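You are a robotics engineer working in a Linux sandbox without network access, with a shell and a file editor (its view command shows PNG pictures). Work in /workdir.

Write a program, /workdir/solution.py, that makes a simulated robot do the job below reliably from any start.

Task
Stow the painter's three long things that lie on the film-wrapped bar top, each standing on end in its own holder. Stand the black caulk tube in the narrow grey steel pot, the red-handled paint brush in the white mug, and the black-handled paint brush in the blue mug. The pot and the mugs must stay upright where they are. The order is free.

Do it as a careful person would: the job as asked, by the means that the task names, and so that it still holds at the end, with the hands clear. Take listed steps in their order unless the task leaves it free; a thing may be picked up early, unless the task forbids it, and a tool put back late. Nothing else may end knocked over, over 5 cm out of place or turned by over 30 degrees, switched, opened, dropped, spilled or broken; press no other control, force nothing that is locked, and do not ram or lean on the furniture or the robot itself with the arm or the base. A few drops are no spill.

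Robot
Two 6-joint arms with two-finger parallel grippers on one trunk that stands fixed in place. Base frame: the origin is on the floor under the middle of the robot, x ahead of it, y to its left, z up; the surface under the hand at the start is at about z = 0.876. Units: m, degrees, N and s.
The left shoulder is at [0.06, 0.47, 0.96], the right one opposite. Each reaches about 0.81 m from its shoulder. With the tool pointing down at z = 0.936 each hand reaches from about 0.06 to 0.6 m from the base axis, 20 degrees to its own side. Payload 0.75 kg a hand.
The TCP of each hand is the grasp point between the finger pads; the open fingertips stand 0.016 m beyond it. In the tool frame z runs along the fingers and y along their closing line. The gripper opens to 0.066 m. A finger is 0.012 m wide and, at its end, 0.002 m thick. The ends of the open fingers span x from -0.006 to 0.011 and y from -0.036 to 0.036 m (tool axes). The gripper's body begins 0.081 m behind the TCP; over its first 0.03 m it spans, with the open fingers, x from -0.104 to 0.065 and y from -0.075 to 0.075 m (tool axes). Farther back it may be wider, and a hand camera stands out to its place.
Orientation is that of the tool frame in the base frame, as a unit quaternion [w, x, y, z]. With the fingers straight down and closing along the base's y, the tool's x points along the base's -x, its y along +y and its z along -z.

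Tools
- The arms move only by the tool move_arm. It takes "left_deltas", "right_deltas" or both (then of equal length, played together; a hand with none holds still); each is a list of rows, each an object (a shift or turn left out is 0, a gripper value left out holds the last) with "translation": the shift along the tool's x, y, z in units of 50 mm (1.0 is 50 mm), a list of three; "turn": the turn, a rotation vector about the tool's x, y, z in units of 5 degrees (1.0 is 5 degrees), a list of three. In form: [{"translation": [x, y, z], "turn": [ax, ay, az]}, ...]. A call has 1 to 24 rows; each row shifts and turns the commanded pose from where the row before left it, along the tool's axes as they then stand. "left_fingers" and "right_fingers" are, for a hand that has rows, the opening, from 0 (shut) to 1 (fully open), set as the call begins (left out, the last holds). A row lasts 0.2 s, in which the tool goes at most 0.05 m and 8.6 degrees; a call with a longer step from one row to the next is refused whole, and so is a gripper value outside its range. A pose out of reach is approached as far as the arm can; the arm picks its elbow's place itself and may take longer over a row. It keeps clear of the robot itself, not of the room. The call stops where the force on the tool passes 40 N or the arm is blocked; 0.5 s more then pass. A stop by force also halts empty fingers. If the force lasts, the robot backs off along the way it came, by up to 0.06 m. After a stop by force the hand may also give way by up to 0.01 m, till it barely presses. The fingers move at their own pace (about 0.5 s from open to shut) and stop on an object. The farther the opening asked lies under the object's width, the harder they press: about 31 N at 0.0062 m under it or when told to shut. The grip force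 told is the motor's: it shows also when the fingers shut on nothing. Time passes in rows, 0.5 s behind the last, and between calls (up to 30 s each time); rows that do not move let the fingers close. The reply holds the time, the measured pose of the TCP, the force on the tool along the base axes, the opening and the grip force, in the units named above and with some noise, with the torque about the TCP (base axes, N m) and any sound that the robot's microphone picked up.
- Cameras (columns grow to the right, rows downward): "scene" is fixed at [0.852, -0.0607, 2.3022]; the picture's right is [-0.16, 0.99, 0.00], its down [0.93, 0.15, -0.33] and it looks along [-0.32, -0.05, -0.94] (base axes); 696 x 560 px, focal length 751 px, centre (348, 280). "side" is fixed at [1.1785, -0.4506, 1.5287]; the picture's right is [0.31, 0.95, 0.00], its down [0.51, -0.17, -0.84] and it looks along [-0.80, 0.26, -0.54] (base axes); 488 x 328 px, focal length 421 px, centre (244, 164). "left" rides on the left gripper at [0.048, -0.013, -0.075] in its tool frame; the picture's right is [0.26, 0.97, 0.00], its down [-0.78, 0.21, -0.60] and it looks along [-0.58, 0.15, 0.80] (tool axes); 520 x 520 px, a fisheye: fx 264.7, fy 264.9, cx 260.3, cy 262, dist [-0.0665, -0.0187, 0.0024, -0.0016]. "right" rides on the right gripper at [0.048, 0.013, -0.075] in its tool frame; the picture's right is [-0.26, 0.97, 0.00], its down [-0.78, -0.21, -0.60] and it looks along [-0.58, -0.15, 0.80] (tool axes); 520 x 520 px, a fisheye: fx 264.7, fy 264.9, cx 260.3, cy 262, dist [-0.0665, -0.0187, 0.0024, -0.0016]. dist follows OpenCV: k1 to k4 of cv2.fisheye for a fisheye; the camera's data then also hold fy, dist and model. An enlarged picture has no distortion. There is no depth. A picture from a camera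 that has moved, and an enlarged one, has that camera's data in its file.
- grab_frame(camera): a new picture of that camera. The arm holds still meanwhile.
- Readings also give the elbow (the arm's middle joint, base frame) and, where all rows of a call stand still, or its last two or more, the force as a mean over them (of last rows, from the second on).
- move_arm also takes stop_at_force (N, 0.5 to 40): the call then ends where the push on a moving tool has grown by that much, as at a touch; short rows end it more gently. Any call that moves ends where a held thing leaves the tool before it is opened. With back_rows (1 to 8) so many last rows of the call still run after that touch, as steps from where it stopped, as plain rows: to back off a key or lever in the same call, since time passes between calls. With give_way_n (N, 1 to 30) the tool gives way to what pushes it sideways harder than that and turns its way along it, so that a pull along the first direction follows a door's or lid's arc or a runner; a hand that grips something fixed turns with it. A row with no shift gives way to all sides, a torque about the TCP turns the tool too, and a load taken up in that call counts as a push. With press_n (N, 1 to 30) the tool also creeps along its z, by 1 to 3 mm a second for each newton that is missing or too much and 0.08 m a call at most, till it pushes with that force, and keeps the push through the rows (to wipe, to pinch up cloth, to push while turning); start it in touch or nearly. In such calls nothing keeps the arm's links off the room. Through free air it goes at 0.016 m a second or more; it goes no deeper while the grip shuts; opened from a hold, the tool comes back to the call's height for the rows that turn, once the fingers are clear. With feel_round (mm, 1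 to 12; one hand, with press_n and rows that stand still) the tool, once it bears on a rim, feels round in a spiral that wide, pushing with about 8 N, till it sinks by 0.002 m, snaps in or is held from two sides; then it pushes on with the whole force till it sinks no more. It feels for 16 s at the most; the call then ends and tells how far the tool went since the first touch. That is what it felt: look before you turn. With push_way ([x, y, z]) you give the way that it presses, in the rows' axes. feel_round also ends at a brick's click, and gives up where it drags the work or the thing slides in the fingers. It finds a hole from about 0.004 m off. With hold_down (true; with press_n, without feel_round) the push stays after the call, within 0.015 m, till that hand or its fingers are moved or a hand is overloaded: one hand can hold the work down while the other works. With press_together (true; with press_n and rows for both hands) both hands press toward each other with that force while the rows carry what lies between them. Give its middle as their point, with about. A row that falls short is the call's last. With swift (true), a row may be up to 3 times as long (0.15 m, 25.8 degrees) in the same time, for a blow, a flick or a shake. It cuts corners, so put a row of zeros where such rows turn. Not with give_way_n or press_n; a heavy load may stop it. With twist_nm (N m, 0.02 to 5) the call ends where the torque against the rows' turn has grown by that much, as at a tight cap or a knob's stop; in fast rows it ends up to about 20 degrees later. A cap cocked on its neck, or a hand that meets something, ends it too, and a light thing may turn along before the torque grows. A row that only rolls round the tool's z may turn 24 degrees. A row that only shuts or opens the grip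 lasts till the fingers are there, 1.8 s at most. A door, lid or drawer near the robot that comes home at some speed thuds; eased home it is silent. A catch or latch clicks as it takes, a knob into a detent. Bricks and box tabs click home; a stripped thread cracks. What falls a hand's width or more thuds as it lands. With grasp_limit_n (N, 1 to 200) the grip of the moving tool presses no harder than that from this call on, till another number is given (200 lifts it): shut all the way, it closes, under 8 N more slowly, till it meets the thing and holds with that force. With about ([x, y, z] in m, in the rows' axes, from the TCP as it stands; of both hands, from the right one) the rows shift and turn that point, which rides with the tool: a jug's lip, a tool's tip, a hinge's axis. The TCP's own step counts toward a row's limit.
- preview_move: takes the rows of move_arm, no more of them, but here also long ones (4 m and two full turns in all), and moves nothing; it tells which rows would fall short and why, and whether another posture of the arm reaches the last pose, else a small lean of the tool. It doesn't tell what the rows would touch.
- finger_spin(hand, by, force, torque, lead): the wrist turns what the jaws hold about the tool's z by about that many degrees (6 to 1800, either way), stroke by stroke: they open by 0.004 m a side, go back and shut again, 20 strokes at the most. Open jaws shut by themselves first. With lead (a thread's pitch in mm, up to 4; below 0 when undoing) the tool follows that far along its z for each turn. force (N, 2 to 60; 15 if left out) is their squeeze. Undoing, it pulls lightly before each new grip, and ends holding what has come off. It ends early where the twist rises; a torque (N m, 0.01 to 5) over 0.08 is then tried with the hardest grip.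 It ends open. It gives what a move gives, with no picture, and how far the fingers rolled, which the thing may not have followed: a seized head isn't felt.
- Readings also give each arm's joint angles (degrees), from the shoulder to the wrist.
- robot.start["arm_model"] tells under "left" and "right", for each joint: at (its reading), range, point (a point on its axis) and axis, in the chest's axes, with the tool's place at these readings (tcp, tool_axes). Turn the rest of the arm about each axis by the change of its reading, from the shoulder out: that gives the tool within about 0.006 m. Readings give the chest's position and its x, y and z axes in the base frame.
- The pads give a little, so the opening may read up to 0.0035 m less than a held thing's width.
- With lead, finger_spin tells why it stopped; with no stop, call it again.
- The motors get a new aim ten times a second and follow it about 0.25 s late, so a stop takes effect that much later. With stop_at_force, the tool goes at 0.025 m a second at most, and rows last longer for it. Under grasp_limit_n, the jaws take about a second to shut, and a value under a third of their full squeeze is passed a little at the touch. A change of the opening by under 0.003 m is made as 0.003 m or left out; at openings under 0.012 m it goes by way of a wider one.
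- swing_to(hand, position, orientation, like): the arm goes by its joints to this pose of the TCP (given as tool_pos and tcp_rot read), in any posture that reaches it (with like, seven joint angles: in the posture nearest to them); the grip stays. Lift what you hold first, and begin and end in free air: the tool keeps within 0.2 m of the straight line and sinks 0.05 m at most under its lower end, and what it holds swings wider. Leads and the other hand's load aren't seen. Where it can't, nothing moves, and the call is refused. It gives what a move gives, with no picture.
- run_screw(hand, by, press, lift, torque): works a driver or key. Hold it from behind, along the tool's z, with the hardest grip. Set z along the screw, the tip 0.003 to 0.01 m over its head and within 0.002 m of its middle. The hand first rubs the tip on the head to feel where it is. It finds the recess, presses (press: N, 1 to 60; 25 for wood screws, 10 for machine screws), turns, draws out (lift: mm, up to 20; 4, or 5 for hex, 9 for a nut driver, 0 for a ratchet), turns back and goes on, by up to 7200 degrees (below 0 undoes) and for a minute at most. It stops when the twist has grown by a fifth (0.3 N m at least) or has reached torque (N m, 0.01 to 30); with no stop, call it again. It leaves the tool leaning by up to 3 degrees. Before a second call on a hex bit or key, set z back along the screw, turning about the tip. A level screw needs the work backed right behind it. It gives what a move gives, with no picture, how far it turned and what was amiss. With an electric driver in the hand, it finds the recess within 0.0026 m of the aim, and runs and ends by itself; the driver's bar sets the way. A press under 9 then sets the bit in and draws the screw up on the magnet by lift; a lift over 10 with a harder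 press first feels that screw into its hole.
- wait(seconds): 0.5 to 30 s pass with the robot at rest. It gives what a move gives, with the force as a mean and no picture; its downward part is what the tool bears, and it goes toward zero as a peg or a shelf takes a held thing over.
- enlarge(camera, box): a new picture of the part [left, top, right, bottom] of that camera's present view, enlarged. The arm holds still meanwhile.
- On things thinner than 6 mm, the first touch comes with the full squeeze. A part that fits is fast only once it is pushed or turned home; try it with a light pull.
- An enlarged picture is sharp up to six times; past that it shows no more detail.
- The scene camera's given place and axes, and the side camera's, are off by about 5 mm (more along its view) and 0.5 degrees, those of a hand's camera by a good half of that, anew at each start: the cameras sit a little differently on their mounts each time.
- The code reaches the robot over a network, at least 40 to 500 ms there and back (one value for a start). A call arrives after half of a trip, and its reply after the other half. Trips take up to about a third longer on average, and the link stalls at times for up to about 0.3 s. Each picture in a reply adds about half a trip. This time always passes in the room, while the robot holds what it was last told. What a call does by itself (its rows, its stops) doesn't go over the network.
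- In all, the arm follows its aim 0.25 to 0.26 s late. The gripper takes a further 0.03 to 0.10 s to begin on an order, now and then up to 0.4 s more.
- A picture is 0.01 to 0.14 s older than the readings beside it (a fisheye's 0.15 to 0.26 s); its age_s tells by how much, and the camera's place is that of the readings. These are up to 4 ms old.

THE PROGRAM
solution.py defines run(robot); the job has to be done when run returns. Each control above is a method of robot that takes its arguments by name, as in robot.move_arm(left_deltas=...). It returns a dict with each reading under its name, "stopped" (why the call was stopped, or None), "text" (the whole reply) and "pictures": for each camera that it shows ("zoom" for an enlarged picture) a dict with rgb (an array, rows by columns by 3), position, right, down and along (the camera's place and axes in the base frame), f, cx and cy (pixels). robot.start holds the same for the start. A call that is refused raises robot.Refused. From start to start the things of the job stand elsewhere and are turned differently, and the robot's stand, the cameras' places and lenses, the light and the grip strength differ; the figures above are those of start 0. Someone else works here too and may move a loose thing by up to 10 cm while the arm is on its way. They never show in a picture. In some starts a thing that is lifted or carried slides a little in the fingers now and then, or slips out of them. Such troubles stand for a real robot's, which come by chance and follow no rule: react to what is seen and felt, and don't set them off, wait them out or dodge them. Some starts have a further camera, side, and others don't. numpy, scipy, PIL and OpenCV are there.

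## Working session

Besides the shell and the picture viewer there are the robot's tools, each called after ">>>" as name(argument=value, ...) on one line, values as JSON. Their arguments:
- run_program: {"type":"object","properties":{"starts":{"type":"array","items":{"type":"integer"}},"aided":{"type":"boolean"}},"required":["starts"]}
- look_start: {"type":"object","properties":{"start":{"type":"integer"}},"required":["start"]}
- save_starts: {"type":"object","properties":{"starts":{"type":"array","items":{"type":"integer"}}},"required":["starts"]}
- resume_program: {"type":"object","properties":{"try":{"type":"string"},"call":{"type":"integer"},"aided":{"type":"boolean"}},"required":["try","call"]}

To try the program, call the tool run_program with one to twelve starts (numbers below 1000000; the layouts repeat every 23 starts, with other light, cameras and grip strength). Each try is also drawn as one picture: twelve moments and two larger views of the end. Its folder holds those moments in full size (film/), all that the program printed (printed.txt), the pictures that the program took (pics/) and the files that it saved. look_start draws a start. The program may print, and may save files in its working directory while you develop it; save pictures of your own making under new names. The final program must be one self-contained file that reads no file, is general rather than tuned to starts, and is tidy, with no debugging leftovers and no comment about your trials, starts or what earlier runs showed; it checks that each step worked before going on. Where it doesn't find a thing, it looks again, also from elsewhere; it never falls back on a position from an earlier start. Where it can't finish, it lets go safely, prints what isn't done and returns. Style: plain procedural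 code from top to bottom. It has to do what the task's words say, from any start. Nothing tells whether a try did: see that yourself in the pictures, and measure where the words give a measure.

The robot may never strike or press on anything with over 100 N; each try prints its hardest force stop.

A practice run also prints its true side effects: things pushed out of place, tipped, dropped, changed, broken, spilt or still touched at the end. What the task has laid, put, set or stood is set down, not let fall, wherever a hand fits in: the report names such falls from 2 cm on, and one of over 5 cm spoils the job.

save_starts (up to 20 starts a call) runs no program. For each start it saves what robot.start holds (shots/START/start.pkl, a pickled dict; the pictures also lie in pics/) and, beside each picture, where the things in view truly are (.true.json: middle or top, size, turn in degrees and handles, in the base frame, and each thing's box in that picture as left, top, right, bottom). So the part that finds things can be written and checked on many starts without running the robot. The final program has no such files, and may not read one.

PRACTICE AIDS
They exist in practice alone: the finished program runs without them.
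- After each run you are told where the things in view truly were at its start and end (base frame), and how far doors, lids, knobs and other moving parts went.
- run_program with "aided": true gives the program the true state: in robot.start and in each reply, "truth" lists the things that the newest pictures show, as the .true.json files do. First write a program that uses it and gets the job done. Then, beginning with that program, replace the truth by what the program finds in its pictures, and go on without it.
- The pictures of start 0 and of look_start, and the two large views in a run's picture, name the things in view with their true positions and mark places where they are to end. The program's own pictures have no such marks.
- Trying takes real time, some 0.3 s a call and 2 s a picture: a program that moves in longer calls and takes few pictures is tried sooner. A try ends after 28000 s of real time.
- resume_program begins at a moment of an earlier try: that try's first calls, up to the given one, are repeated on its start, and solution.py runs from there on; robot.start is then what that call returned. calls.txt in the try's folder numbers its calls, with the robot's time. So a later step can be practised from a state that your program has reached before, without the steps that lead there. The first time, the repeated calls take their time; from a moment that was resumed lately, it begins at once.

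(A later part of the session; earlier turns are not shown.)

```bash
cd /workdir/work; sed -n 420,860p main.py
```

```text
    blur = 0.35 * cell * view['f'] / np.linalg.norm(centre - eye)
    plan = sample(cv2.GaussianBlur(view['features'], (0, 0), blur), pixels)
    plan[sample(view['clear'], pixels) < 0.99] = np.nan

    def onto_plan(X):
        return (eye + (X - eye) * (centre[2] - eye[2]) / np.minimum(X[:, 2:] - eye[2], -0.01) - centre)[:, :2] / cell

    def window(at):
        i, j = np.clip(np.rint(at).astype(int) + pad, 0, 2 * pad)
        return plan[i:i + 2 * n[0] + 1, j:j + 2 * n[1] + 1]

    scores = []
    for pose in poses:
        _, at, normals, steps = drawn(view, kind, pose, onto_plan)
        contrast = np.array([(window(a - 0.9 * d) - window(a + 0.9 * d)) @ step
                             for a, d, step in zip(at, normals, steps.astype(np.float32))])
        seen = np.maximum(np.isfinite(contrast).sum(0), 0.6 * len(at))
        scores.append(np.nansum(np.clip(contrast, -0.5, 1), 0) / seen)
    scores, found = np.array(scores), []
    for _ in range(count):
        k, i, j = np.unravel_index(scores.argmax(), scores.shape)
        found.append((scores[k, i, j], shift([(i - n[0]) * cell, (j - n[1]) * cell, 0]) @ poses[k]))
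        scores[:, max(i - 3, 0):i + 4, max(j - 3, 0):j + 4] = -1
    return found


def best_fit(views, kind, guesses, freedom, spans=COARSE):
    return max((fit(views, kind, guess, np.array(freedom), spans) for guess in guesses), key=lambda result: result[0])


def find_lying(view, kind, centre, half, angles, leeway):
    """A lying thing within a window. leeway: how well its height is known."""
    poses = [posed(kind, centre, heading(a)) for a in angles]
    guesses = [pose for _, pose in slide(view, kind, centre, half, poses, 8)]
    return best_fit([view], kind, guesses, (leeway, 0.02, 0.02, 0.1, 0.08, 8 * leeway))


def find_upright(view, kind, centres, half, leeway):
    """An upright thing whose key point lies within a window about one of the centres."""
    found = [hit for centre in centres
             for hit in slide(view, kind, centre, (half, half), [posed(kind, centre, EZ, EX)], 2, 0.003)]
    guesses = [pose for _, pose in sorted(found, key=lambda hit: -hit[0])[:5]]
    freedom = (0.02, 0.02, leeway, 5 * leeway, 5 * leeway, 0)
    score, pose = best_fit([view], kind, guesses, freedom)
    rim = key_point(kind, pose)
    tilted = [turn(tilt * heading(a), rim) @ posed(kind, rim, EZ, EX)
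              for tilt in np.arange(0.06, 18 * leeway, 0.06) for a in np.arange(0, 6.2, 0.06 / tilt)]
    fits = [fit([view], kind, guess, np.array(freedom), COARSE[1:]) for guess in [pose] + tilted]
    # A hidden edge counts like a chance one here, so that a tilt gains nothing by hiding a faint edge.
    return max(fits, key=lambda result: (result[0] - 0.2) * trace(view, kind, result[1], 0.002)['usable'].mean())


def with_handle(view, kind, pose):
    """A mug's pose, spun so that x points at its handle. A handle not seen is taken to be behind the mug."""
    view = hiding_thing(view, kind, pose)
    bow = np.array([[0.052 + 0.015 * np.cos(a), 0, 0.05 + 0.027 * np.sin(a)] for a in np.linspace(-2, 2, 15)])
    spun = [pose @ turn(a * EZ) for a in np.radians(np.arange(0, 360, 6))]
    shares = np.array([colour_share(view, place(p, bow), 'blue' if kind == 'blue' else 'pale') or 0 for p in spun])
    shares = sum(np.roll(shares, k) for k in (-1, 0, 1)) / 3
    behind = [p[:3, 0] @ unit(p[:3, 3] - view['position']) for p in spun]
    return spun[np.argmax(shares if shares.max() > 0.35 else behind)]


def find_ring(view, poses):
    """Of these poses of the tube next to the camera, the one whose ring covers the yellow best: score and pose."""
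    bow = RADIUS['tube'] * np.array([heading(a) for a in np.linspace(-0.8, 0.8, 13)])
    yellow = [np.nansum(has_colour(view, carried(poses, bow + (RING + z) * EZ), 'yellow'), -1) / len(bow)
              for z in (-0.0024, 0.0024, -0.0041, 0.0041, -0.007, 0.007)]
    scores = (yellow[0] + yellow[1] - sum(yellow[2:]) / 2) / 2
    return scores.max(), poses[scores.argmax()]


def find_foot(view, pose):
    """Swing the tube about its ring till its foot lies on a thin bright line: score and pose."""
    swings = np.radians([(a, b, 0) for a in np.arange(-3, 3.1, 0.25) for b in np.arange(-18, 18, 0.08)])
    poses = pose @ shift(RING * EZ) @ frame(Rotation.from_rotvec(swings).as_matrix()) @ shift(-RING * EZ)
    bow = arc(place(inv(pose), view['position']), 0, RADIUS['tube'], True, (0, 0), None, 25)[0][0]
    line, inside, outside = (sample(view['features'], project(view, carried(poses, bow + z * EZ)))
                             for z in (0.005, 0.017, -0.007))
    ridge = (line - np.maximum(inside, outside))[..., 0].clip(0, 0.25).mean(-1) / 0.25
    return ridge.max(), poses[ridge.argmax()]


def find_standing(view, kind, pose, face):
    """A thing that leans on the rim of its holder, which stands at pose. face: where its x pointed when let go."""
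    holder, guesses = HOME[kind], []
    reach, leans = (0.003, [2]) if kind == 'tube' else (BORE[holder] - 0.008, np.arange(6, 56, 7))
    for a, lean in itertools.product(np.radians(np.arange(0, 360, 20)), np.radians(leans)):
        axis = np.cos(lean) * EZ + np.sin(lean) * heading(a)
        inside = min((LENGTH[holder] - FLOOR[holder]) / np.cos(lean), 2 * reach / np.sin(lean))
        key = LENGTH[holder] * EZ + reach * heading(a) + (KEY[kind] - inside) * axis
        guesses += [pose @ posed(kind, key, axis, toward) for toward in (face, heading(a))]
    mouth = place(pose, BORE[holder] * CIRCLE + LENGTH[holder] * EZ)
    clear = hiding_thing(view, holder, pose)['clear'] + view['clear'] - hiding(view, mouth, 0)['clear']
    return best_fit([dict(view, clear=clear)], kind, guesses, (0.005, 0.005, 0.004, 0.05, 0.05, 0.3))


def find_broom(view):
    """The broom whose handle leans in over the far edge of the bar."""
    guesses = []
    for y in (-0.4, 0, 0.4):
        centre = np.array([0.68, y, TOP + 0.1])
        poses = [posed('broom', centre, unit(heading(a) - 1.15 * EZ)) for a in np.radians(np.arange(-90, 91, 5))]
        guesses += [pose for _, pose in slide(view, 'broom', centre, (0.2, 0.2), poses, 2)]
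    return best_fit([view], 'broom', guesses, (0.015, 0.015, 0.015, 0.1, 0.1, 0))


# ---------------------------------------------------------------- the arms

def shoulder(hand):
    return np.array([0.06, -0.47 * SIDE[hand], 0.96])


def forward(hand, q):
    """The tool's poses and the elbow's places for an array of joint angles."""
    base = spin(EZ, SIDE[hand] * q[..., 0])
    elbow = shoulder(hand) + UPPER_ARM * (base @ spin(EY, q[..., 1] + ELBOW_OFFSET))[..., 2]
    fore = base @ spin(EY, q[..., 1] + q[..., 2])
    R = fore @ spin(EZ, SIDE[hand] * q[..., 3]) @ spin(EY, q[..., 4]) @ spin(EZ, SIDE[hand] * q[..., 5])
    return frame(R, elbow + FOREARM * fore[..., 2] + WRIST * R[..., 2]), elbow


def inverse(hand, T):
    """The joint angles for an array of tool poses. A pose out of reach gives a straight elbow."""
    w = T[..., :3, 3] - WRIST * T[..., :3, 2] - shoulder(hand)
    d = np.clip(np.linalg.norm(w, axis=-1), 0.05, UPPER_ARM + FOREARM - 1e-6)
    swing, pitch = np.arctan2(w[..., 1], w[..., 0]), np.arctan2(np.hypot(w[..., 0], w[..., 1]), w[..., 2])
    upper = pitch - np.arccos((UPPER_ARM ** 2 + d * d - FOREARM ** 2) / (2 * UPPER_ARM * d)) - ELBOW_OFFSET
    fore = pitch + np.arccos((FOREARM ** 2 + d * d - UPPER_ARM ** 2) / (2 * FOREARM * d))
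    M = np.swapaxes(spin(EZ, swing) @ spin(EY, fore), -1, -2) @ T[..., :3, :3]
    return np.stack([SIDE[hand] * swing, upper, fore - upper, SIDE[hand] * np.arctan2(M[..., 1, 2], M[..., 0, 2]),
                     np.arccos(np.clip(M[..., 2, 2], -1, 1)), SIDE[hand] * np.arctan2(M[..., 2, 1], -M[..., 2, 0])], -1)


def slack(q):
    """How far each joint is from its limits. The wrist bends less with the gripper's motor on the inside."""
    room = np.minimum(q - LOW, HIGH - q)
    room[..., 4] = np.minimum(room[..., 4], HIGH[4] - 0.45 * np.maximum(-np.cos(q[..., 5]), 0) - q[..., 4])
    return room


def tool_pose(job, hand):
    w, x, y, z = job.now[hand + '_tcp_rot']
    return frame(Rotation.from_quat([x, y, z, w]).as_matrix(), job.now[hand + '_tool_pos'])


def held_pose(job, hand):
    return tool_pose(job, hand) @ inv(job.grip)


def wrist_point(job, hand):
    return place(tool_pose(job, hand), -WRIST * EZ)


def joint_angles(job, hand):
    return np.radians(np.delete(job.now[hand + '_joint angles'], 2))


def links(job, hand):
    """The arm as it stands, as cylinders: start, end, radius."""
    tool, elbow = forward(hand, joint_angles(job, hand))
    wrist, tip, motor, camera = place(tool, np.array([[0, 0, -WRIST], [0, 0, 0.02], [-0.115, 0, -0.1], [0.07, 0, -0.1]]))
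    return [(shoulder(hand), elbow, 0.05), (elbow, wrist, 0.045), (wrist, tip, 0.045), (motor, camera, 0.04),
            (*place(tool, np.array([[0, -0.08, -0.085], [0, 0.08, -0.085]])), 0.035)]


# ---------------------------------------------------------------- planning

def obstacles(job, hand, but=()):
    """What the hand has to keep clear of, as cylinders: start, end, radius."""
    found = [(place(pose, x * EX + z0 * EZ), place(pose, x * EX + z1 * EZ), radius)
             for kind, pose in job.poses.items() if kind not in but for z0, z1, radius, x in BODY[kind]]
    for kind in job.missing & {'black', 'red'} & set(job.poses):
        if at_home(job, kind, job.poses[kind]):
            # Not having been seen, it may lean any way in its mug.
            rim = key_point(HOME[kind], job.poses[HOME[kind]])
            found.append((rim + 0.04 * EZ, rim + 0.13 * EZ, 0.08))
    for other in SIDE:
        found.append((shoulder(other) - 0.15 * EZ, shoulder(other) + 0.03 * EZ, 0.075))
        if other != hand:
            found += [(a, b, radius + 0.02) for a, b, radius in links(job, other)]
    return found


def load_balls(kind, grip):
    """Balls in the tool frame that cover a held thing."""
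    return np.array([[*place(inv(grip), z * EZ), radius] for z0, z1, radius, _ in BODY[kind]
                     for z in np.linspace(z0 + radius / 2, z1 - radius / 2, int((z1 - z0) / 0.03) + 1)])


def carried(tools, balls):
    return balls[:, :3] @ np.swapaxes(tools[..., :3, :3], -1, -2) + tools[..., None, :3, 3]


def clearance(centres, radii, cylinders):
    """The least gap between the balls and the cylinders."""
    least = np.full(centres.shape[:-1], 1.0)
    for a, b, radius in cylinders:
        d, length = centres - a, np.linalg.norm(b - a)
        along = d @ (b - a) / length
        out = np.sqrt(np.maximum(np.einsum('...i,...i', d, d) - along ** 2, 0)) - radius
        beyond = np.abs(along - length / 2) - length / 2
        gap = np.hypot(np.maximum(out, 0), np.maximum(beyond, 0)) + np.minimum(np.maximum(out, beyond), 0)
        least = np.minimum(least, gap)
    return (least - radii).min(-1)


def straying(job, centres, radii):
    """How far the balls reach into unknown room: past the outermost things on the bar, or behind the arms."""
    ys = [key_point(kind, pose)[1] for kind, pose in job.poses.items()] or [0]
    past = np.maximum(min(ys) - 0.04 - centres[..., 1], centres[..., 1] - max(ys) - 0.07) + radii
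    return np.maximum(np.minimum(past, centres[..., 0] + radii - 0.45), radii - centres[..., 0]).clip(0).max(-1)


def hazard(job, hand, q, cylinders, load=None):
    """For an array of postures: a cost for strain and closeness, the least gap and the least joint slack."""
    tools, elbow = forward(hand, q)
    balls = HAND if load is None else np.vstack([HAND, load])
    wrist = tools[..., :3, 3] - WRIST * tools[..., :3, 2]
    centres = np.concatenate([carried(tools, balls), np.stack([elbow, (elbow + wrist) / 2], -2)], -2)
    radii = np.append(balls[:, 3], (0.045, 0.04))
    gap = clearance(centres[..., :-2, :], radii[:-2], cylinders)
    gap = np.minimum(gap, clearance(centres[..., -1:, :], radii[-1:], cylinders))
    gap = np.minimum(gap, (centres[..., 2] - radii).min(-1) - TOP + 0.02 * (load is None))
    room = slack(q)
    strain = np.exp(-np.maximum(room / np.radians([5, 4, 6, 6, 7, 6]), -3)).sum(-1)
    strain += 0.4 * np.exp((np.radians(45) - q[..., 2]) / np.radians(14))
    cost = strain + 3 * np.exp(-np.maximum(gap, -0.04) / 0.013) + (straying(job, centres, radii) / 0.02) ** 2
    return cost, gap, room.min(-1)


def sequence_cost(job, hand, tools, cylinders):
    """The cost of sequences of tool poses (second last array axes) that straight moves will join."""
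    q = inverse(hand, tools)
    cost, gap, room = hazard(job, hand, q, cylinders)
    jump = np.abs(np.diff(q, axis=-2)).max((-1, -2))
    return np.where((room.min(-1) > 0) & (gap.min(-1) > 0) & (jump < 1), cost.mean(-1) + jump ** 2, np.inf)


def grip_for(kind, tilt):
    """The tool's pose in the thing's frame, with the fingers tilted toward its foot."""
    return frame(np.stack([EZ, EY, -EX], -1), GRIP_AT[kind] * EZ) @ turn(-tilt * EY) @ shift(-GRIP_DEPTH[kind] * EZ)


def raised(hand, tool, height):
    """The tool's pose that much higher, leaning away from the shoulder where the reach calls for it."""
    tool = shift(height * EZ) @ tool
    axis = unit(np.cross(tool[:3, 3] - shoulder(hand), EZ))
    leaning = np.array([turn(axis * lean, tool[:3, 3]) @ tool for lean in np.radians(np.arange(0, 36, 3))])
    return leaning[np.argmax(np.minimum(inverse(hand, leaning)[:, 2], np.radians(36)))]


def approach(hand, pose, grip, distance):
    """The tool's pose at a distance from the grip: over a lying thing, or beside one that stands."""
    return pose @ grip @ shift(-distance * EZ) if upright(pose) else raised(hand, pose @ grip, distance)


def pick_cost(job, hand, kind, pose, grip):
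    tools = np.array([approach(hand, pose, grip, distance) for distance in (LOOK, LOOK / 2, 0)])
    leaned = np.linalg.norm(difference(tools[-1], pose @ grip)[1])
    return sequence_cost(job, hand, tools, obstacles(job, hand, [kind])) + 8 * leaned


def seat_for(kind, azimuth, lean):
    """The thing's pose in its holder's frame: the hand comes from azimuth, and the thing leans toward it."""
    face = heading(azimuth)
    axis = np.cos(lean) * EZ + np.sin(lean) * face
    return posed(kind, FLOOR[HOME[kind]] * EZ - 0.044 * np.tan(lean) * face + KEY[kind] * axis, axis, face)


def peek(hand, kind):
    """The tool's step aside that lets its camera see the holder past a thick thing."""
    return shift(np.array([0, 0.065 * SIDE[hand], -0.02]) * (kind == 'tube'))


def best_seat(job, hand, kind, grip):
    """The cheapest way to stand a thing, gripped like this, in its holder: cost and seat.

    A brush is set down leaning, if possible away from the hand, so that it comes to rest on that side.
    """
    holder = HOME[kind]
    ways = list(itertools.product(np.radians(np.arange(0, 360, 4)), np.radians([0] if kind == 'tube' else [-11, 11])))
    seats = np.array([seat_for(kind, *way) for way in ways])
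    seated = shift(job.poses[holder][:3, 3]) @ seats @ grip
    over = shift((LENGTH[holder] + HOVER) * EZ) @ seated
    tools = np.stack([over @ peek(hand, kind), over, shift(0.06 * EZ) @ seated, seated, seated @ shift(-BACK_OFF * EZ)], 1)
    cost = sequence_cost(job, hand, tools, obstacles(job, hand, [kind, holder]))
    cost += 0.3 * (seated[:, 2, 2] > -0.05) + 2.5 * (np.array(ways)[:, 1] > 0)
    return cost.min(), seats[cost.argmin()]


def best_grip(job, kind, pose):
    """The cheapest way to take a thing at pose to its holder, or else to take it at all.

    Returns the cost, the hand, the grip and the side of the thing that the hand comes from.
    """
    options, faces = [], CIRCLE if upright(pose) else [EZ]
    for hand, tilt in itertools.product(SIDE, TILTS):
        grip = grip_for(kind, np.radians(tilt))
        costs = [pick_cost(job, hand, kind, facing(kind, pose, face), grip) for face in faces]
        cost = min(costs) + ((tilt - 15) / 20) ** 2
        if np.isfinite(cost):
            cost += min(best_seat(job, hand, kind, grip)[0], 50)
        options.append((cost, hand, grip, faces[np.argmin(costs)]))
    return min(options, key=lambda option: option[0])


def free_spots(job, hand, kind):
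    """Lying poses for a thing that are clear of the others and within the part of the bar known to be there."""
    known = cv2.convexHull(np.array(job.ground, np.float32))
    cylinders, balls = obstacles(job, hand, [kind]), load_balls(kind, np.eye(4))
    spots = np.array([posed(kind, np.array([x, y, level(kind, False)]), heading(a)) for x in np.arange(0.33, 0.7, 0.04)
                      for y in np.arange(-0.48, 0.5, 0.04) for a in np.radians(np.arange(0, 360, 30))])
    spots = spots[clearance(carried(spots, balls), balls[:, 3], cylinders) > 0.015]
    return [spot for spot in spots if all(cv2.pointPolygonTest(known, end[:2].tolist(), True) > 0.01
                                          for end in place(spot, np.outer([0, 0.21], EZ)))]


def route(job, hand, goal):
    """Tool poses along a smooth curve of the joints that keeps clear of everything."""
    start, end = joint_angles(job, hand), inverse(hand, goal)
    cylinders, rng = obstacles(job, hand, [job.held]), np.random.default_rng(0)
    load = load_balls(job.held, job.grip) if job.held else None
    _, gaps, rooms = hazard(job, hand, np.array([start, end]), cylinders, load)
    least_gap, least_room = min(0.02, gaps.min() - 0.002), min(0, rooms[0])

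    def curves(bends, count):
        t = (1 - np.cos(np.linspace(0, np.pi, count)[:, None])) / 2
        return start + t * (end - start) + sum(4 * t ** (k + 1) * (1 - t) ** (3 - k) * bends[:, None, k] for k in range(3))

    def costs(bends):
        q = curves(bends, 30)
        tips = forward(hand, q)[0][..., :3, 3]
        cost, gap, _ = hazard(job, hand, q, cylinders, load)
        cost = cost.mean(-1) + 0.3 * cost[:, 6:-6].max(-1) + 300 * (least_gap - gap.min(-1)).clip(0)
        cost += 1.2 * (np.diff(q, axis=1) ** 2).sum((1, 2)) + 2 * np.linalg.norm(np.diff(tips, axis=1), axis=-1).sum(-1)
        if load is not None:
            cost += (((tips[:, [0, -1], 0].min() - 0.02 - tips[..., 0]).clip(0) / 0.05) ** 2).mean(-1)
        return cost

    for width in (0.5, 1, 1.5):
        elite, spread = np.zeros((1, 3, 6)), width * np.tile([0.6, 0.6, 0.8, 1.0, 0.8, 1.0], (3, 1))
        for _ in range(10):
            bends = np.vstack([elite, elite.mean(0) + spread * rng.standard_normal((160, 3, 6))])
            elite = bends[np.argsort(costs(bends))[:16]]
            spread = 0.4 * spread + 0.6 * elite.std(0)
        q = curves(elite[:1], 300)[0]
        _, gap, room = hazard(job, hand, q, cylinders, load)
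        if gap.min() > least_gap - 0.003 and room.min() > least_room - 0.03:
            return forward(hand, q)[0]
    raise Setback('no clear way for the %s arm' % hand)


# ---------------------------------------------------------------- moving

def follow(job, hand, poses, pace):
    """Move along poses that begin where the tool stands. Tells whether it went the whole way."""
    steps = [difference(a, b) for a, b in zip(poses, poses[1:])]
    effort = np.cumsum([0] + [max(np.linalg.norm(d) / 0.025, np.linalg.norm(w) / 0.1) for d, w in steps]) / pace
    marks = np.searchsorted(effort, np.linspace(0, effort[-1], int(effort[-1]) + 2))
    steps = [difference(poses[a], poses[b]) for a, b in zip(marks, marks[1:])]
    rows = [{'translation': (d / 0.05).tolist(), 'turn': (np.degrees(w) / 5).tolist()} for d, w in steps] + [STILL]
    for first in range(0, len(rows), 24):
        job.now = job.robot.move_arm(**{hand + '_deltas': rows[first:first + 24]})
        if job.held and job.now[hand + '_width'] < 0.006:
            kind, job.held = job.held, None
            job.poses[kind] = held_pose(job, hand)
            job.missing.add(kind)
            raise Setback('the %s slipped out of the fingers' % NAME[kind])
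        if job.now['stopped']:
            return False
    return True


def move(job, hand, goal, pace):
    """Move straight to goal."""
    start = tool_pose(job, hand)
    d, w = difference(start, goal)
    return follow(job, hand, [start @ shift(t * d) @ turn(t * w) for t in np.linspace(0, 1, 80)], pace)


def settle(job, hand, goal, tolerance, pace=0.5):
    """Move straight to goal, and go on adding what the soft, sticking joints fall short by. Returns the rest."""
    added = np.zeros(3)
    for count in range(8):
        tool = tool_pose(job, hand)
        miss = (goal - tool)[:3, 3]
        added += miss * (count > 0)
        close = np.linalg.norm(miss * [1, 1, 0.5]) < tolerance
        if close and np.linalg.norm(difference(tool, goal)[1]) < 8 * tolerance or np.linalg.norm(added) > 0.045:
            break
        move(job, hand, goal, pace)
    return np.linalg.norm(miss)


def lift(job, hand):
    """Raise a held thing that is close to the bar, a little away from its neighbours."""
    tool, load = tool_pose(job, hand), load_balls(job.held, job.grip)
    if (carried(tool, load)[:, 2] - load[:, 3]).min() < TOP + 0.03:
        lifts = np.array([raised(hand, shift(aside * heading(a)) @ tool, 0.06)
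                          for aside in (0, 0.015) for a in np.radians(np.arange(0, 360, 45))])
        costs = hazard(job, hand, inverse(hand, lifts), obstacles(job, hand, [job.held]), load)[0]
        settle(job, hand, lifts[costs.argmin()], 0.006, pace=0.4)


def travel(job, hand, goal):
    """Go to goal by a clear way, and more slowly each time the arm is stopped."""
    for pace in (1, 0.6, 0.4, 0.3):
        if job.held:
            lift(job, hand)
        if follow(job, hand, route(job, hand, goal), pace):
            break
    if np.linalg.norm(difference(tool_pose(job, hand), goal)[0]) > 0.06 or settle(job, hand, goal, 0.006) > 0.025:
        raise Setback('the %s hand did not get where it should' % hand)


def creep(job, hand, goal, tolerance, tip=np.zeros(3), way=-1):
    """Go down (or up) to goal in short steps, keeping the tip, a point in the tool frame, plumb with its goal.

    Returns how far short it ends. It stops at a touch from below, and where the hand does not follow at all.
    """
    trail, touch = 0, False
    for _ in range(50):
        tool = tool_pose(job, hand)
        miss = place(goal, tip) - place(tool, tip)
        aside, short = np.linalg.norm(miss[:2]), way * miss[2]
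        if aside < tolerance and short < 0.002 + min(trail, 0.03) / 5 or touch or trail > 0.06:
            break
        step = np.clip(short + 0.002, 0, 4 * tolerance) * (aside < 1.5 * tolerance)
        move(job, hand, shift(way * (step - short) * EZ) @ goal, 0.25)
        gone = way * (tool_pose(job, hand) - tool)[2, 3]
        trail = max(trail + step - gone, 0)
        touch = way < 0 and job.now[hand + '_force'][2] > TOUCH and gone < 0.002 + step / 2
    return short


def ease(job, hand, limit):
    """Raise the aim till the hand presses down with no more than limit, but not so far that it lifts."""
    height = tool_pose(job, hand)[2, 3]
    for _ in range(6):
        force = job.now[hand + '_force'][2]
```

```bash
cd /workdir/work; sed -n 860,1290p main.py
```

```text
        force = job.now[hand + '_force'][2]
        if force < limit or tool_pose(job, hand)[2, 3] > height + 0.001:
            break
        move(job, hand, shift(max((force - limit) / 2500, 0.003) * EZ) @ tool_pose(job, hand), 0.25)


def set_fingers(job, hand, opening):
    for _ in range(3):
        job.now = job.robot.move_arm(**{hand + '_deltas': [STILL] * 4, hand + '_fingers': opening})
        if not job.now['stopped']:
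            break


def let_go(job, hand):
    """Open the fingers and draw them straight back, as far as the arm's joints allow."""
    job.held = None
    set_fingers(job, hand, 1)
    goals = np.array([tool_pose(job, hand) @ shift(-back * EZ) for back in np.linspace(BACK_OFF, 0.05, 7)])
    settle(job, hand, goals[np.argmax(slack(inverse(hand, goals)).min(-1).clip(max=0))], 0.008, pace=0.4)


def park(job, hand):
    """Bring an empty hand back over the robot's own platform, out of the cameras' way."""
    if tool_pose(job, hand)[2, 3] < TOP + 0.07:
        let_go(job, hand)
    elif job.now[hand + '_width'] < 0.06:
        set_fingers(job, hand, 1)
    goal = frame(spin(EZ, SIDE[hand]) @ np.diag([-1, 1, -1]), (0.14, -0.2 * SIDE[hand], 1.1))
    if np.linalg.norm(difference(tool_pose(job, hand), goal)[0]) > 0.03:
        travel(job, hand, goal)


# ---------------------------------------------------------------- looking

def grab(job, camera):
    return prepare(job.robot.grab_frame(camera=camera)['pictures'][camera])


def without_gripper(job, hand, view):
    finger = FINGER + job.now[hand + '_width'] / 2 * EY
    for corners in (finger, finger * [1, -1, 1], RAIL):
        view = hiding(view, place(tool_pose(job, hand), corners), 3)
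    return view


def hand_view(job, hand):
    """A picture from the hand's camera, less what the gripper itself covers."""
    return without_gripper(job, hand, grab(job, hand))


def close_view(job, hand, view, point, radius):
    """An enlarged part of the hand camera's view: what lies within radius of point."""
    half = radius * view['f'] / np.linalg.norm(point - view['position'])
    middle = np.clip(project(view, point), half, len(view['rgb']) - half)
    box = np.concatenate([middle - half, middle + half]).astype(int).tolist()
    return without_gripper(job, hand, prepare(job.robot.enlarge(camera=hand, box=box)['pictures']['zoom']))


def fixed_view(job, camera):
    """A picture from a fixed camera, less what the arms cover."""
    view = grab(job, camera)
    if camera == 'scene':
        view['position'] = view['position'] + job.offset
    cube = np.array(list(itertools.product((-0.8, 0.8), repeat=3)))
    for a, b, radius in links(job, 'left') + links(job, 'right'):
        view = hiding(view, np.vstack([a + radius * cube, b + radius * cube]))
    return view


def search_near(view, kind, pose, half, leeway):
    """Look for a thing within half of where it was."""
    if kind in BORE:
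        return find_upright(view, kind, [key_point(kind, pose)], half, leeway)
    if upright(pose):
        steps = np.linspace(-half, half, int(half / 0.005) + 1)
        guesses = [shift([x, y, z]) @ pose for x in steps for y in steps for z in (-leeway, 0, leeway)]
        return best_fit([view], kind, guesses, (0.01, 0.01, leeway, 4 * leeway, 4 * leeway, 0))
    angles = np.arctan2(pose[1, 2], pose[0, 2]) + np.radians(np.arange(-12, 13, 4))
    return find_lying(view, kind, key_point(kind, pose), (half, half), angles, leeway)


def search_bar(view, kind, standing=False):
    """Look for a thing anywhere on the bar."""
    if kind in BORE or standing:
        centres = [np.array([x, y, level(kind, True)])
                   for x in np.arange(0.3, 0.8, 0.14) for y in np.arange(-0.63, 0.64, 0.14)]
        return find_upright(view, kind, centres, 0.07, 0.003)
    centre = np.array([0.52, 0, level(kind, False)])
    return find_lying(view, kind, centre, (0.28, 0.68), np.radians(np.arange(0, 360, 4)), 0.003)


def at_home(job, kind, pose):
    """Whether a thing at pose is upright and in or over its holder."""
    return (HOME.get(kind) in job.poses and upright(pose)
            and np.hypot(*(pose - job.poses[HOME[kind]])[:2, 3]) < RADIUS[HOME[kind]] + 0.015)


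def survey(job, view, kinds=KINDS):
    """Bring the places of these things up to date, and note which are missing. Tells whether one has moved."""
    def note(kind, pose):
        job.poses[kind] = with_handle(view, kind, pose) if kind in ('blue', 'white') else pose
        job.missing.discard(kind)
        job.ground += [point[:2] for point in place(pose, np.outer([0, 0.21 * (kind in HOME)], EZ))]
        return hiding_thing(view, kind, pose)

    before = dict(job.poses)
    kinds = [kind for kind in KINDS if kind in kinds and kind != job.held
             and not any(kind in (thing, HOME[thing]) for thing in job.stowed)]
    for kind in set(KINDS) - set(kinds) - job.missing:
        view = hiding_thing(view, kind, job.poses[kind])
    for kind in kinds:
        if kind not in job.missing and trace(view, kind, before[kind], 0.002)['usable'].mean() > 0.65:
            rise = level(kind, upright(before[kind])) - key_point(kind, before[kind])[2]
            score, pose = search_near(view, kind, shift(rise * EZ) @ before[kind], 0.02, 0.003)
            if score > SURE:
                view = note(kind, pose)
            else:
                job.missing.add(kind)
    for kind, standing in [(kind, False) for kind in kinds] + [('tube', True)]:
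        if kind in kinds and kind in job.missing:
            score, pose = search_bar(view, kind, standing)
            if score > SURE and not at_home(job, kind, pose):
                view = note(kind, pose)
    if 'broom' not in job.poses:
        score, pose = find_broom(view)
        if score > SURE:
            job.poses['broom'] = pose
    return any(np.linalg.norm((before[kind] - job.poses[kind])[:3, 3]) > 0.02 for kind in before)


def find_things(job):
    """Survey the bar with both arms out of the way, and look from elsewhere for whatever is missing."""
    for hand in SIDE:
        park(job, hand)
    view = fixed_view(job, 'scene')
    for kind in list(job.stowed):
        if search_bar(view, kind)[0] > SURE + 0.08:
            job.stowed.remove(kind)
            job.missing |= {kind, HOME[kind]}
    survey(job, view)
    for kind in HOME:
        if kind in job.missing and kind in job.poses and upright(job.poses[kind]):
            look_into(job, kind)
    if job.missing and 'side' in job.robot.start['pictures']:
        survey(job, fixed_view(job, 'side'), job.missing)
    for hand, aside in itertools.product(SIDE, (0.12, 0.32)):
        if job.missing:
            outward = turn(np.radians(-50) * EY) @ frame(np.diag([1, -1, -1]))
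            travel(job, hand, shift([0.4, -aside * SIDE[hand], 1.2]) @ outward)
            survey(job, hand_view(job, hand), job.missing)
            park(job, hand)


def find_again(job, hand, kind, spots):
    """Look for a thing about where it was, from one tool pose after the other. Returns the picture and its pose."""
    for spot in spots:
        settle(job, hand, spot, 0.006)
        view = hand_view(job, hand)
        rest = hiding_thing(view, job.held, held_pose(job, hand)) if job.held else view
        score, pose = search_near(rest, kind, job.poses[kind], 0.06, 0.012)
        if score > 0.35:
            return view, pose
    job.missing.add(kind)
    survey(job, rest, [kind])
    raise Setback('the %s is not where it was' % NAME[kind])


def correct_scene(job, kind, pose):
    """The hand's camera has found a thing at pose: shift the scene camera's findings part of the way toward it."""
    job.errors[kind] = job.offset + (key_point(kind, pose) - key_point(kind, job.poses[kind])) * [1, 1, 0]
    change = np.clip(sum(job.errors.values()) / (len(job.errors) + 1), -0.015, 0.015) - job.offset
    job.offset = job.offset + change
    job.poses = {other: shift(change) @ job.poses[other] for other in job.poses}


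def see_held(job, hand, view):
    """Measure the grip as it is now: the thing may have slid or swung in the fingers. Tells whether it was seen."""
    kind, tool = job.held, tool_pose(job, hand)
    if kind == 'tube':
        swung = [tool @ inv(grip_for(kind, tilt)) for tilt in np.radians(np.arange(-25, 41))]
        ring, pose = find_ring(view, np.array([pose @ shift(slid * EZ) for pose in swung
                                               for slid in np.arange(-0.06, 0.03, 0.0007)]))
        close = close_view(job, hand, view, pose[:3, 3], 0.07)
        foot, pose = find_foot(close, pose)
        _, pose = best_fit([view, close], kind, [pose], (0.003, 0.003, 0.003, 0.02, 0.02, 0), FINE[1:] * 2)
        seen = min(ring, foot) > 0.4
    else:
        guesses = [tool @ inv(grip_for(kind, tilt)) @ shift(slid * EZ) for tilt in np.radians(np.arange(-25, 36, 5))
                   for slid in np.arange(-0.03, 0.035, 0.01)]
        score, pose = best_fit([view], kind, guesses, (0.004, 0.003, 0.008, 0.03, 0.08, 0.05))
        seen = score > 0.2
    if seen:
        job.poses[kind], job.grip = pose, inv(pose) @ tool
    return seen


def in_place(view, kind, pose, stretch, tolerance):
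    """Whether the edges along this stretch of a thing lie where the pose puts them."""
    edge = trace(view, kind, pose, 0.004)
    part = (edge['points'][:, 2] > stretch[0]) & (edge['points'][:, 2] < stretch[1]) & (edge['strength'] > 0.5)
    return part.sum() > 4 and np.median(np.abs(edge['offset'] / edge['scale'])[part]) < tolerance


def sighted(job, hand):
    """Where the hand's camera should now see the holder that it sighted last.

    A holder seems to lean by as much as the hand's attitude is off its reading, and so seems to drift as it moves.
    """
    pose, wrist = job.sight
    return shift(np.cross(wrist_point(job, hand) - wrist, np.cross(EZ, pose[:3, 2]))) @ pose


def holder_view(job, hand, view, pose):
    """An enlarged picture of the held thing's holder at pose: all of it, and less what that thing covers."""
    holder = HOME[job.held]
    close = close_view(job, hand, view, key_point(holder, pose) - 0.015 * EZ, RADIUS[holder] + 0.03)
    return close, hiding_thing(close, job.held, held_pose(job, hand))


def see_standing(job, hand, kind, pose):
    """Look whether a thing stands in its holder, which is about at pose. If so, note it as stowed."""
    holder, view = HOME[kind], hand_view(job, hand)
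    _, pose = search_near(hiding_thing(view, kind, job.poses[kind]), holder, pose, 0.025, 0.012)
    score, thing = find_standing(view, kind, pose, unit(view['position'] - pose[:3, 3]) @ pose[:3, :3])
    seat = inv(pose) @ thing
    if score > 0.4 and seat[2, 3] < 0.025 and seat[2, 2] > np.cos(np.radians(40)):
        job.poses[kind] = shift(job.poses[holder][:3, 3]) @ seat
        job.missing -= {kind, holder}
        job.stowed.append(kind)


def look_into(job, kind):
    """Look with a hand's camera, from up to two sides, whether a thing that went missing stands in its holder."""
    holder, grip = job.poses[HOME[kind]], grip_for(kind, np.radians(15))
    job.poses[kind] = shift(holder[:3, 3]) @ seat_for(kind, 0, 0)
    spots = np.array([job.poses[kind] @ turn(a * EZ) @ grip @ shift(-0.13 * EZ) for a in np.radians(np.arange(0, 360, 10))])
    for _ in range(2):
        costs = {hand: hazard(job, hand, inverse(hand, spots), obstacles(job, hand))[0] for hand in SIDE}
        hand = min(SIDE, key=lambda hand: costs[hand].min())
        if kind in job.missing and costs[hand].min() < 3:
            spot = spots[costs[hand].argmin()]
            travel(job, hand, spot)
            see_standing(job, hand, kind, holder)
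            park(job, hand)
            spots = spots[spots[:, :3, 2] @ spot[:3, 2] < 0.7]


# ---------------------------------------------------------------- the steps

def pick(job, hand, kind, grip, face):
    """Take a thing from the bar and lift it."""
    spot = approach(hand, facing(kind, job.poses[kind], face), grip, LOOK)
    travel(job, hand, spot)
    if survey(job, fixed_view(job, 'scene')):
        raise Setback('something on the bar was moved')
    pose = facing(kind, find_again(job, hand, kind, [spot])[1], face)
    for distance in (0.07, 0.05) if upright(pose) else (0.06, 0.03):
        settle(job, hand, approach(hand, pose, grip, distance), 0.003)
        score, seen = search_near(hand_view(job, hand), kind, pose, 0.015, 0.012)
        if score < 0.27 or np.linalg.norm(key_point(kind, seen) - key_point(kind, pose)) > 0.014:
            raise Setback('the %s is not where it was' % NAME[kind])
        pose = facing(kind, seen, face)
    correct_scene(job, kind, pose)
    if upright(pose):
        short = [settle(job, hand, approach(hand, pose, grip, distance), 0.003, 0.3) for distance in (0.025, 0)][-1]
    else:
        # A flat brush needs the fingertips right down on the film.
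        deeper = 0.008 * (kind != 'tube')
        short = creep(job, hand, shift(-deeper * EZ) @ pose @ grip, 0.002) - deeper
        ease(job, hand, 10)
    if short > 0.01:
        raise Setback('the fingers do not get round the %s' % NAME[kind])
    set_fingers(job, hand, 0)
    if abs(job.now[hand + '_width'] - 2 * RADIUS[kind] + 0.002) > 0.007:
        raise Setback('the fingers missed the %s' % NAME[kind])
    job.held, job.grip = kind, grip


def carry(job, hand):
    """Bring the held thing upright over its holder, and sight that holder. Returns the seat."""
    kind, holder, grip = job.held, HOME[job.held], job.grip
    lift(job, hand)
    job.poses[kind] = held_pose(job, hand)
    survey(job, fixed_view(job, 'scene'))
    cost, seat = best_seat(job, hand, kind, grip)
    if not np.isfinite(cost):
        raise Setback('the %s hand does not reach the %s' % (hand, NAME[holder]))
    over = shift(job.poses[holder][:3, 3] + (LENGTH[holder] + HOVER) * EZ) @ seat @ grip @ peek(hand, kind)
    travel(job, hand, over)
    if not see_held(job, hand, hand_view(job, hand)):
        raise Setback('the %s is not seen where the fingers should hold it' % NAME[kind])
    slid, swung = map(np.linalg.norm, difference(grip, job.grip))
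    if slid > 0.012 or swung > np.radians(6):
        raise Setback('the %s moved in the fingers' % NAME[kind])
    if survey(job, fixed_view(job, 'scene')):
        raise Setback('something on the bar was moved')
    view, pose = find_again(job, hand, holder, [over @ shift(aside * SIDE[hand] * EY) for aside in (0, 0.03, 0.06)])
    error = (key_point(holder, pose) - key_point(holder, job.poses[holder])) * [1, 1, 0]
    if np.linalg.norm(error) > 0.012:
        settle(job, hand, shift(error) @ over, 0.005)
        view = hand_view(job, hand)
    score, pose = search_near(holder_view(job, hand, view, pose)[1], holder, pose, 0.015, 0.012)
    if score < 0.45:
        raise Setback('the %s is not seen clearly' % NAME[holder])
    job.sight = pose, wrist_point(job, hand)
    return seat


def insert(job, hand, seat):
    """Lower the held thing into its holder till it stands on the bottom, or take it out again."""
    def goal_for(gap):
        pose = sighted(job, hand)
        height = place(inv(pose) @ tool_pose(job, hand), tip)[2] - FLOOR[holder]
        return shift((depth + gap - height) * EZ) @ pose @ shift(height * EZ) @ seat @ job.grip

    kind, holder, tip = job.held, HOME[job.held], inv(job.grip)[:3, 3]
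    depth = LENGTH[holder] - FLOOR[holder]
    for gap, tolerance in STAGES[kind]:
        if creep(job, hand, goal_for(gap), tolerance, tip) > 0.01:
            break
        view, pose = hand_view(job, hand), sighted(job, hand)
        close, rest = holder_view(job, hand, view, pose)
        guesses = [pose] + [shift(0.009 * way) @ pose for way in CIRCLE[::2] if gap > 0]
        score, pose = best_fit([rest], holder, guesses, (0.004, 0.004, 0.002, 0.005, 0.005, 0), (0.008, 0.005) + FINE)
        steady = in_place(view, kind, held_pose(job, hand), (GRIP_AT[kind] - 0.02, 0.2), 0.7 * tolerance)
        if kind == 'tube' and gap > 0:
            steady &= in_place(close, kind, held_pose(job, hand), (-0.001, 0.011), tolerance + 0.0003)
        if score > 0.3 and steady:
            job.sight = pose, wrist_point(job, hand)
        elif gap > 0 or score < 0.2 and gap > -0.04:
            break
    else:
        if creep(job, hand, goal_for(-depth - 0.015), 0.003, tip) < 0.028:
            return
    creep(job, hand, goal_for(HOVER), 0.003, tip, way=1)
    raise Setback('the %s did not go into the %s' % (NAME[kind], NAME[holder]))


def release(job, hand):
    """Ease the push on a thing that has been set down, and let go of it."""
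    job.poses[job.held] = held_pose(job, hand)
    ease(job, hand, 3)
    let_go(job, hand)


def stand(job, hand):
    """Stand the held thing in its holder, and check that it stays there."""
    kind = job.held
    seat = carry(job, hand)
    try:
        insert(job, hand, seat)
        release(job, hand)
    except Setback:
        if job.held:
            raise
        let_go(job, hand)
    job.missing.add(kind)
    see_standing(job, hand, kind, sighted(job, hand))
    if kind in job.missing:
        raise Setback('the %s is not seen standing in the %s' % (NAME[kind], NAME[HOME[kind]]))


def lay_down(job, hand):
    """Lay the held thing on a free part of the bar, if possible where it can be taken to its holder from."""
    kind, options = job.held, []
    for spot in free_spots(job, hand, kind):
        cost = pick_cost(job, hand, kind, spot, job.grip)
        if np.isfinite(cost):
            options.append((cost, spot))
    options = sorted(options, key=lambda option: option[0])[:40]
    options = [(cost + min(best_grip(job, kind, spot)[0], 99), spot) for cost, spot in options]
    for _, spot in sorted(options, key=lambda option: option[0])[:4]:
        try:
            travel(job, hand, raised(hand, spot @ job.grip, 0.05))
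            settle(job, hand, shift(0.025 * EZ) @ spot @ job.grip, 0.004)
            break
        except Setback:
            if not job.held:
                raise
    tool = tool_pose(job, hand)
    creep(job, hand, shift((TOP - tool[2, 3]) * EZ) @ tool, 0.003)
    job.missing.add(kind)
    release(job, hand)


def run(robot):
    job = SimpleNamespace(robot=robot, now=robot.start, poses={}, missing=set(KINDS), ground=[],
                          errors={}, offset=np.zeros(3), held=None, grip=None, sight=None, stowed=[])
    picks, patience = dict.fromkeys(HOME, 0), 0
    for count in range(50):
        try:
            if job.held and patience > 0 and count < 40:
                patience -= 1
                stand(job, hand)
            elif job.held:
                lay_down(job, hand)
            else:
                find_things(job)
                left = [kind for kind in HOME if kind not in job.stowed and picks[kind] < 5
                        and not job.missing & {kind, HOME[kind]}]
                if not left or count >= 40:
                    break
                kind = min(left, key=lambda kind: picks[kind] // 2)
                picks[kind], patience = picks[kind] + 1, 6
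                cost, hand, grip, face = best_grip(job, kind, job.poses[kind])
                if not np.isfinite(cost):
                    raise Setback('neither hand can get at the %s' % NAME[kind])
                pick(job, hand, kind, grip, face)
        except (Setback, robot.Refused) as setback:
            print('Setback: %s.' % setback)
    for kind in HOME:
        done = 'Done' if kind in job.stowed else 'NOT done'
        print('%s: the %s in the %s.' % (done, NAME[kind], NAME[HOME[kind]]))
```

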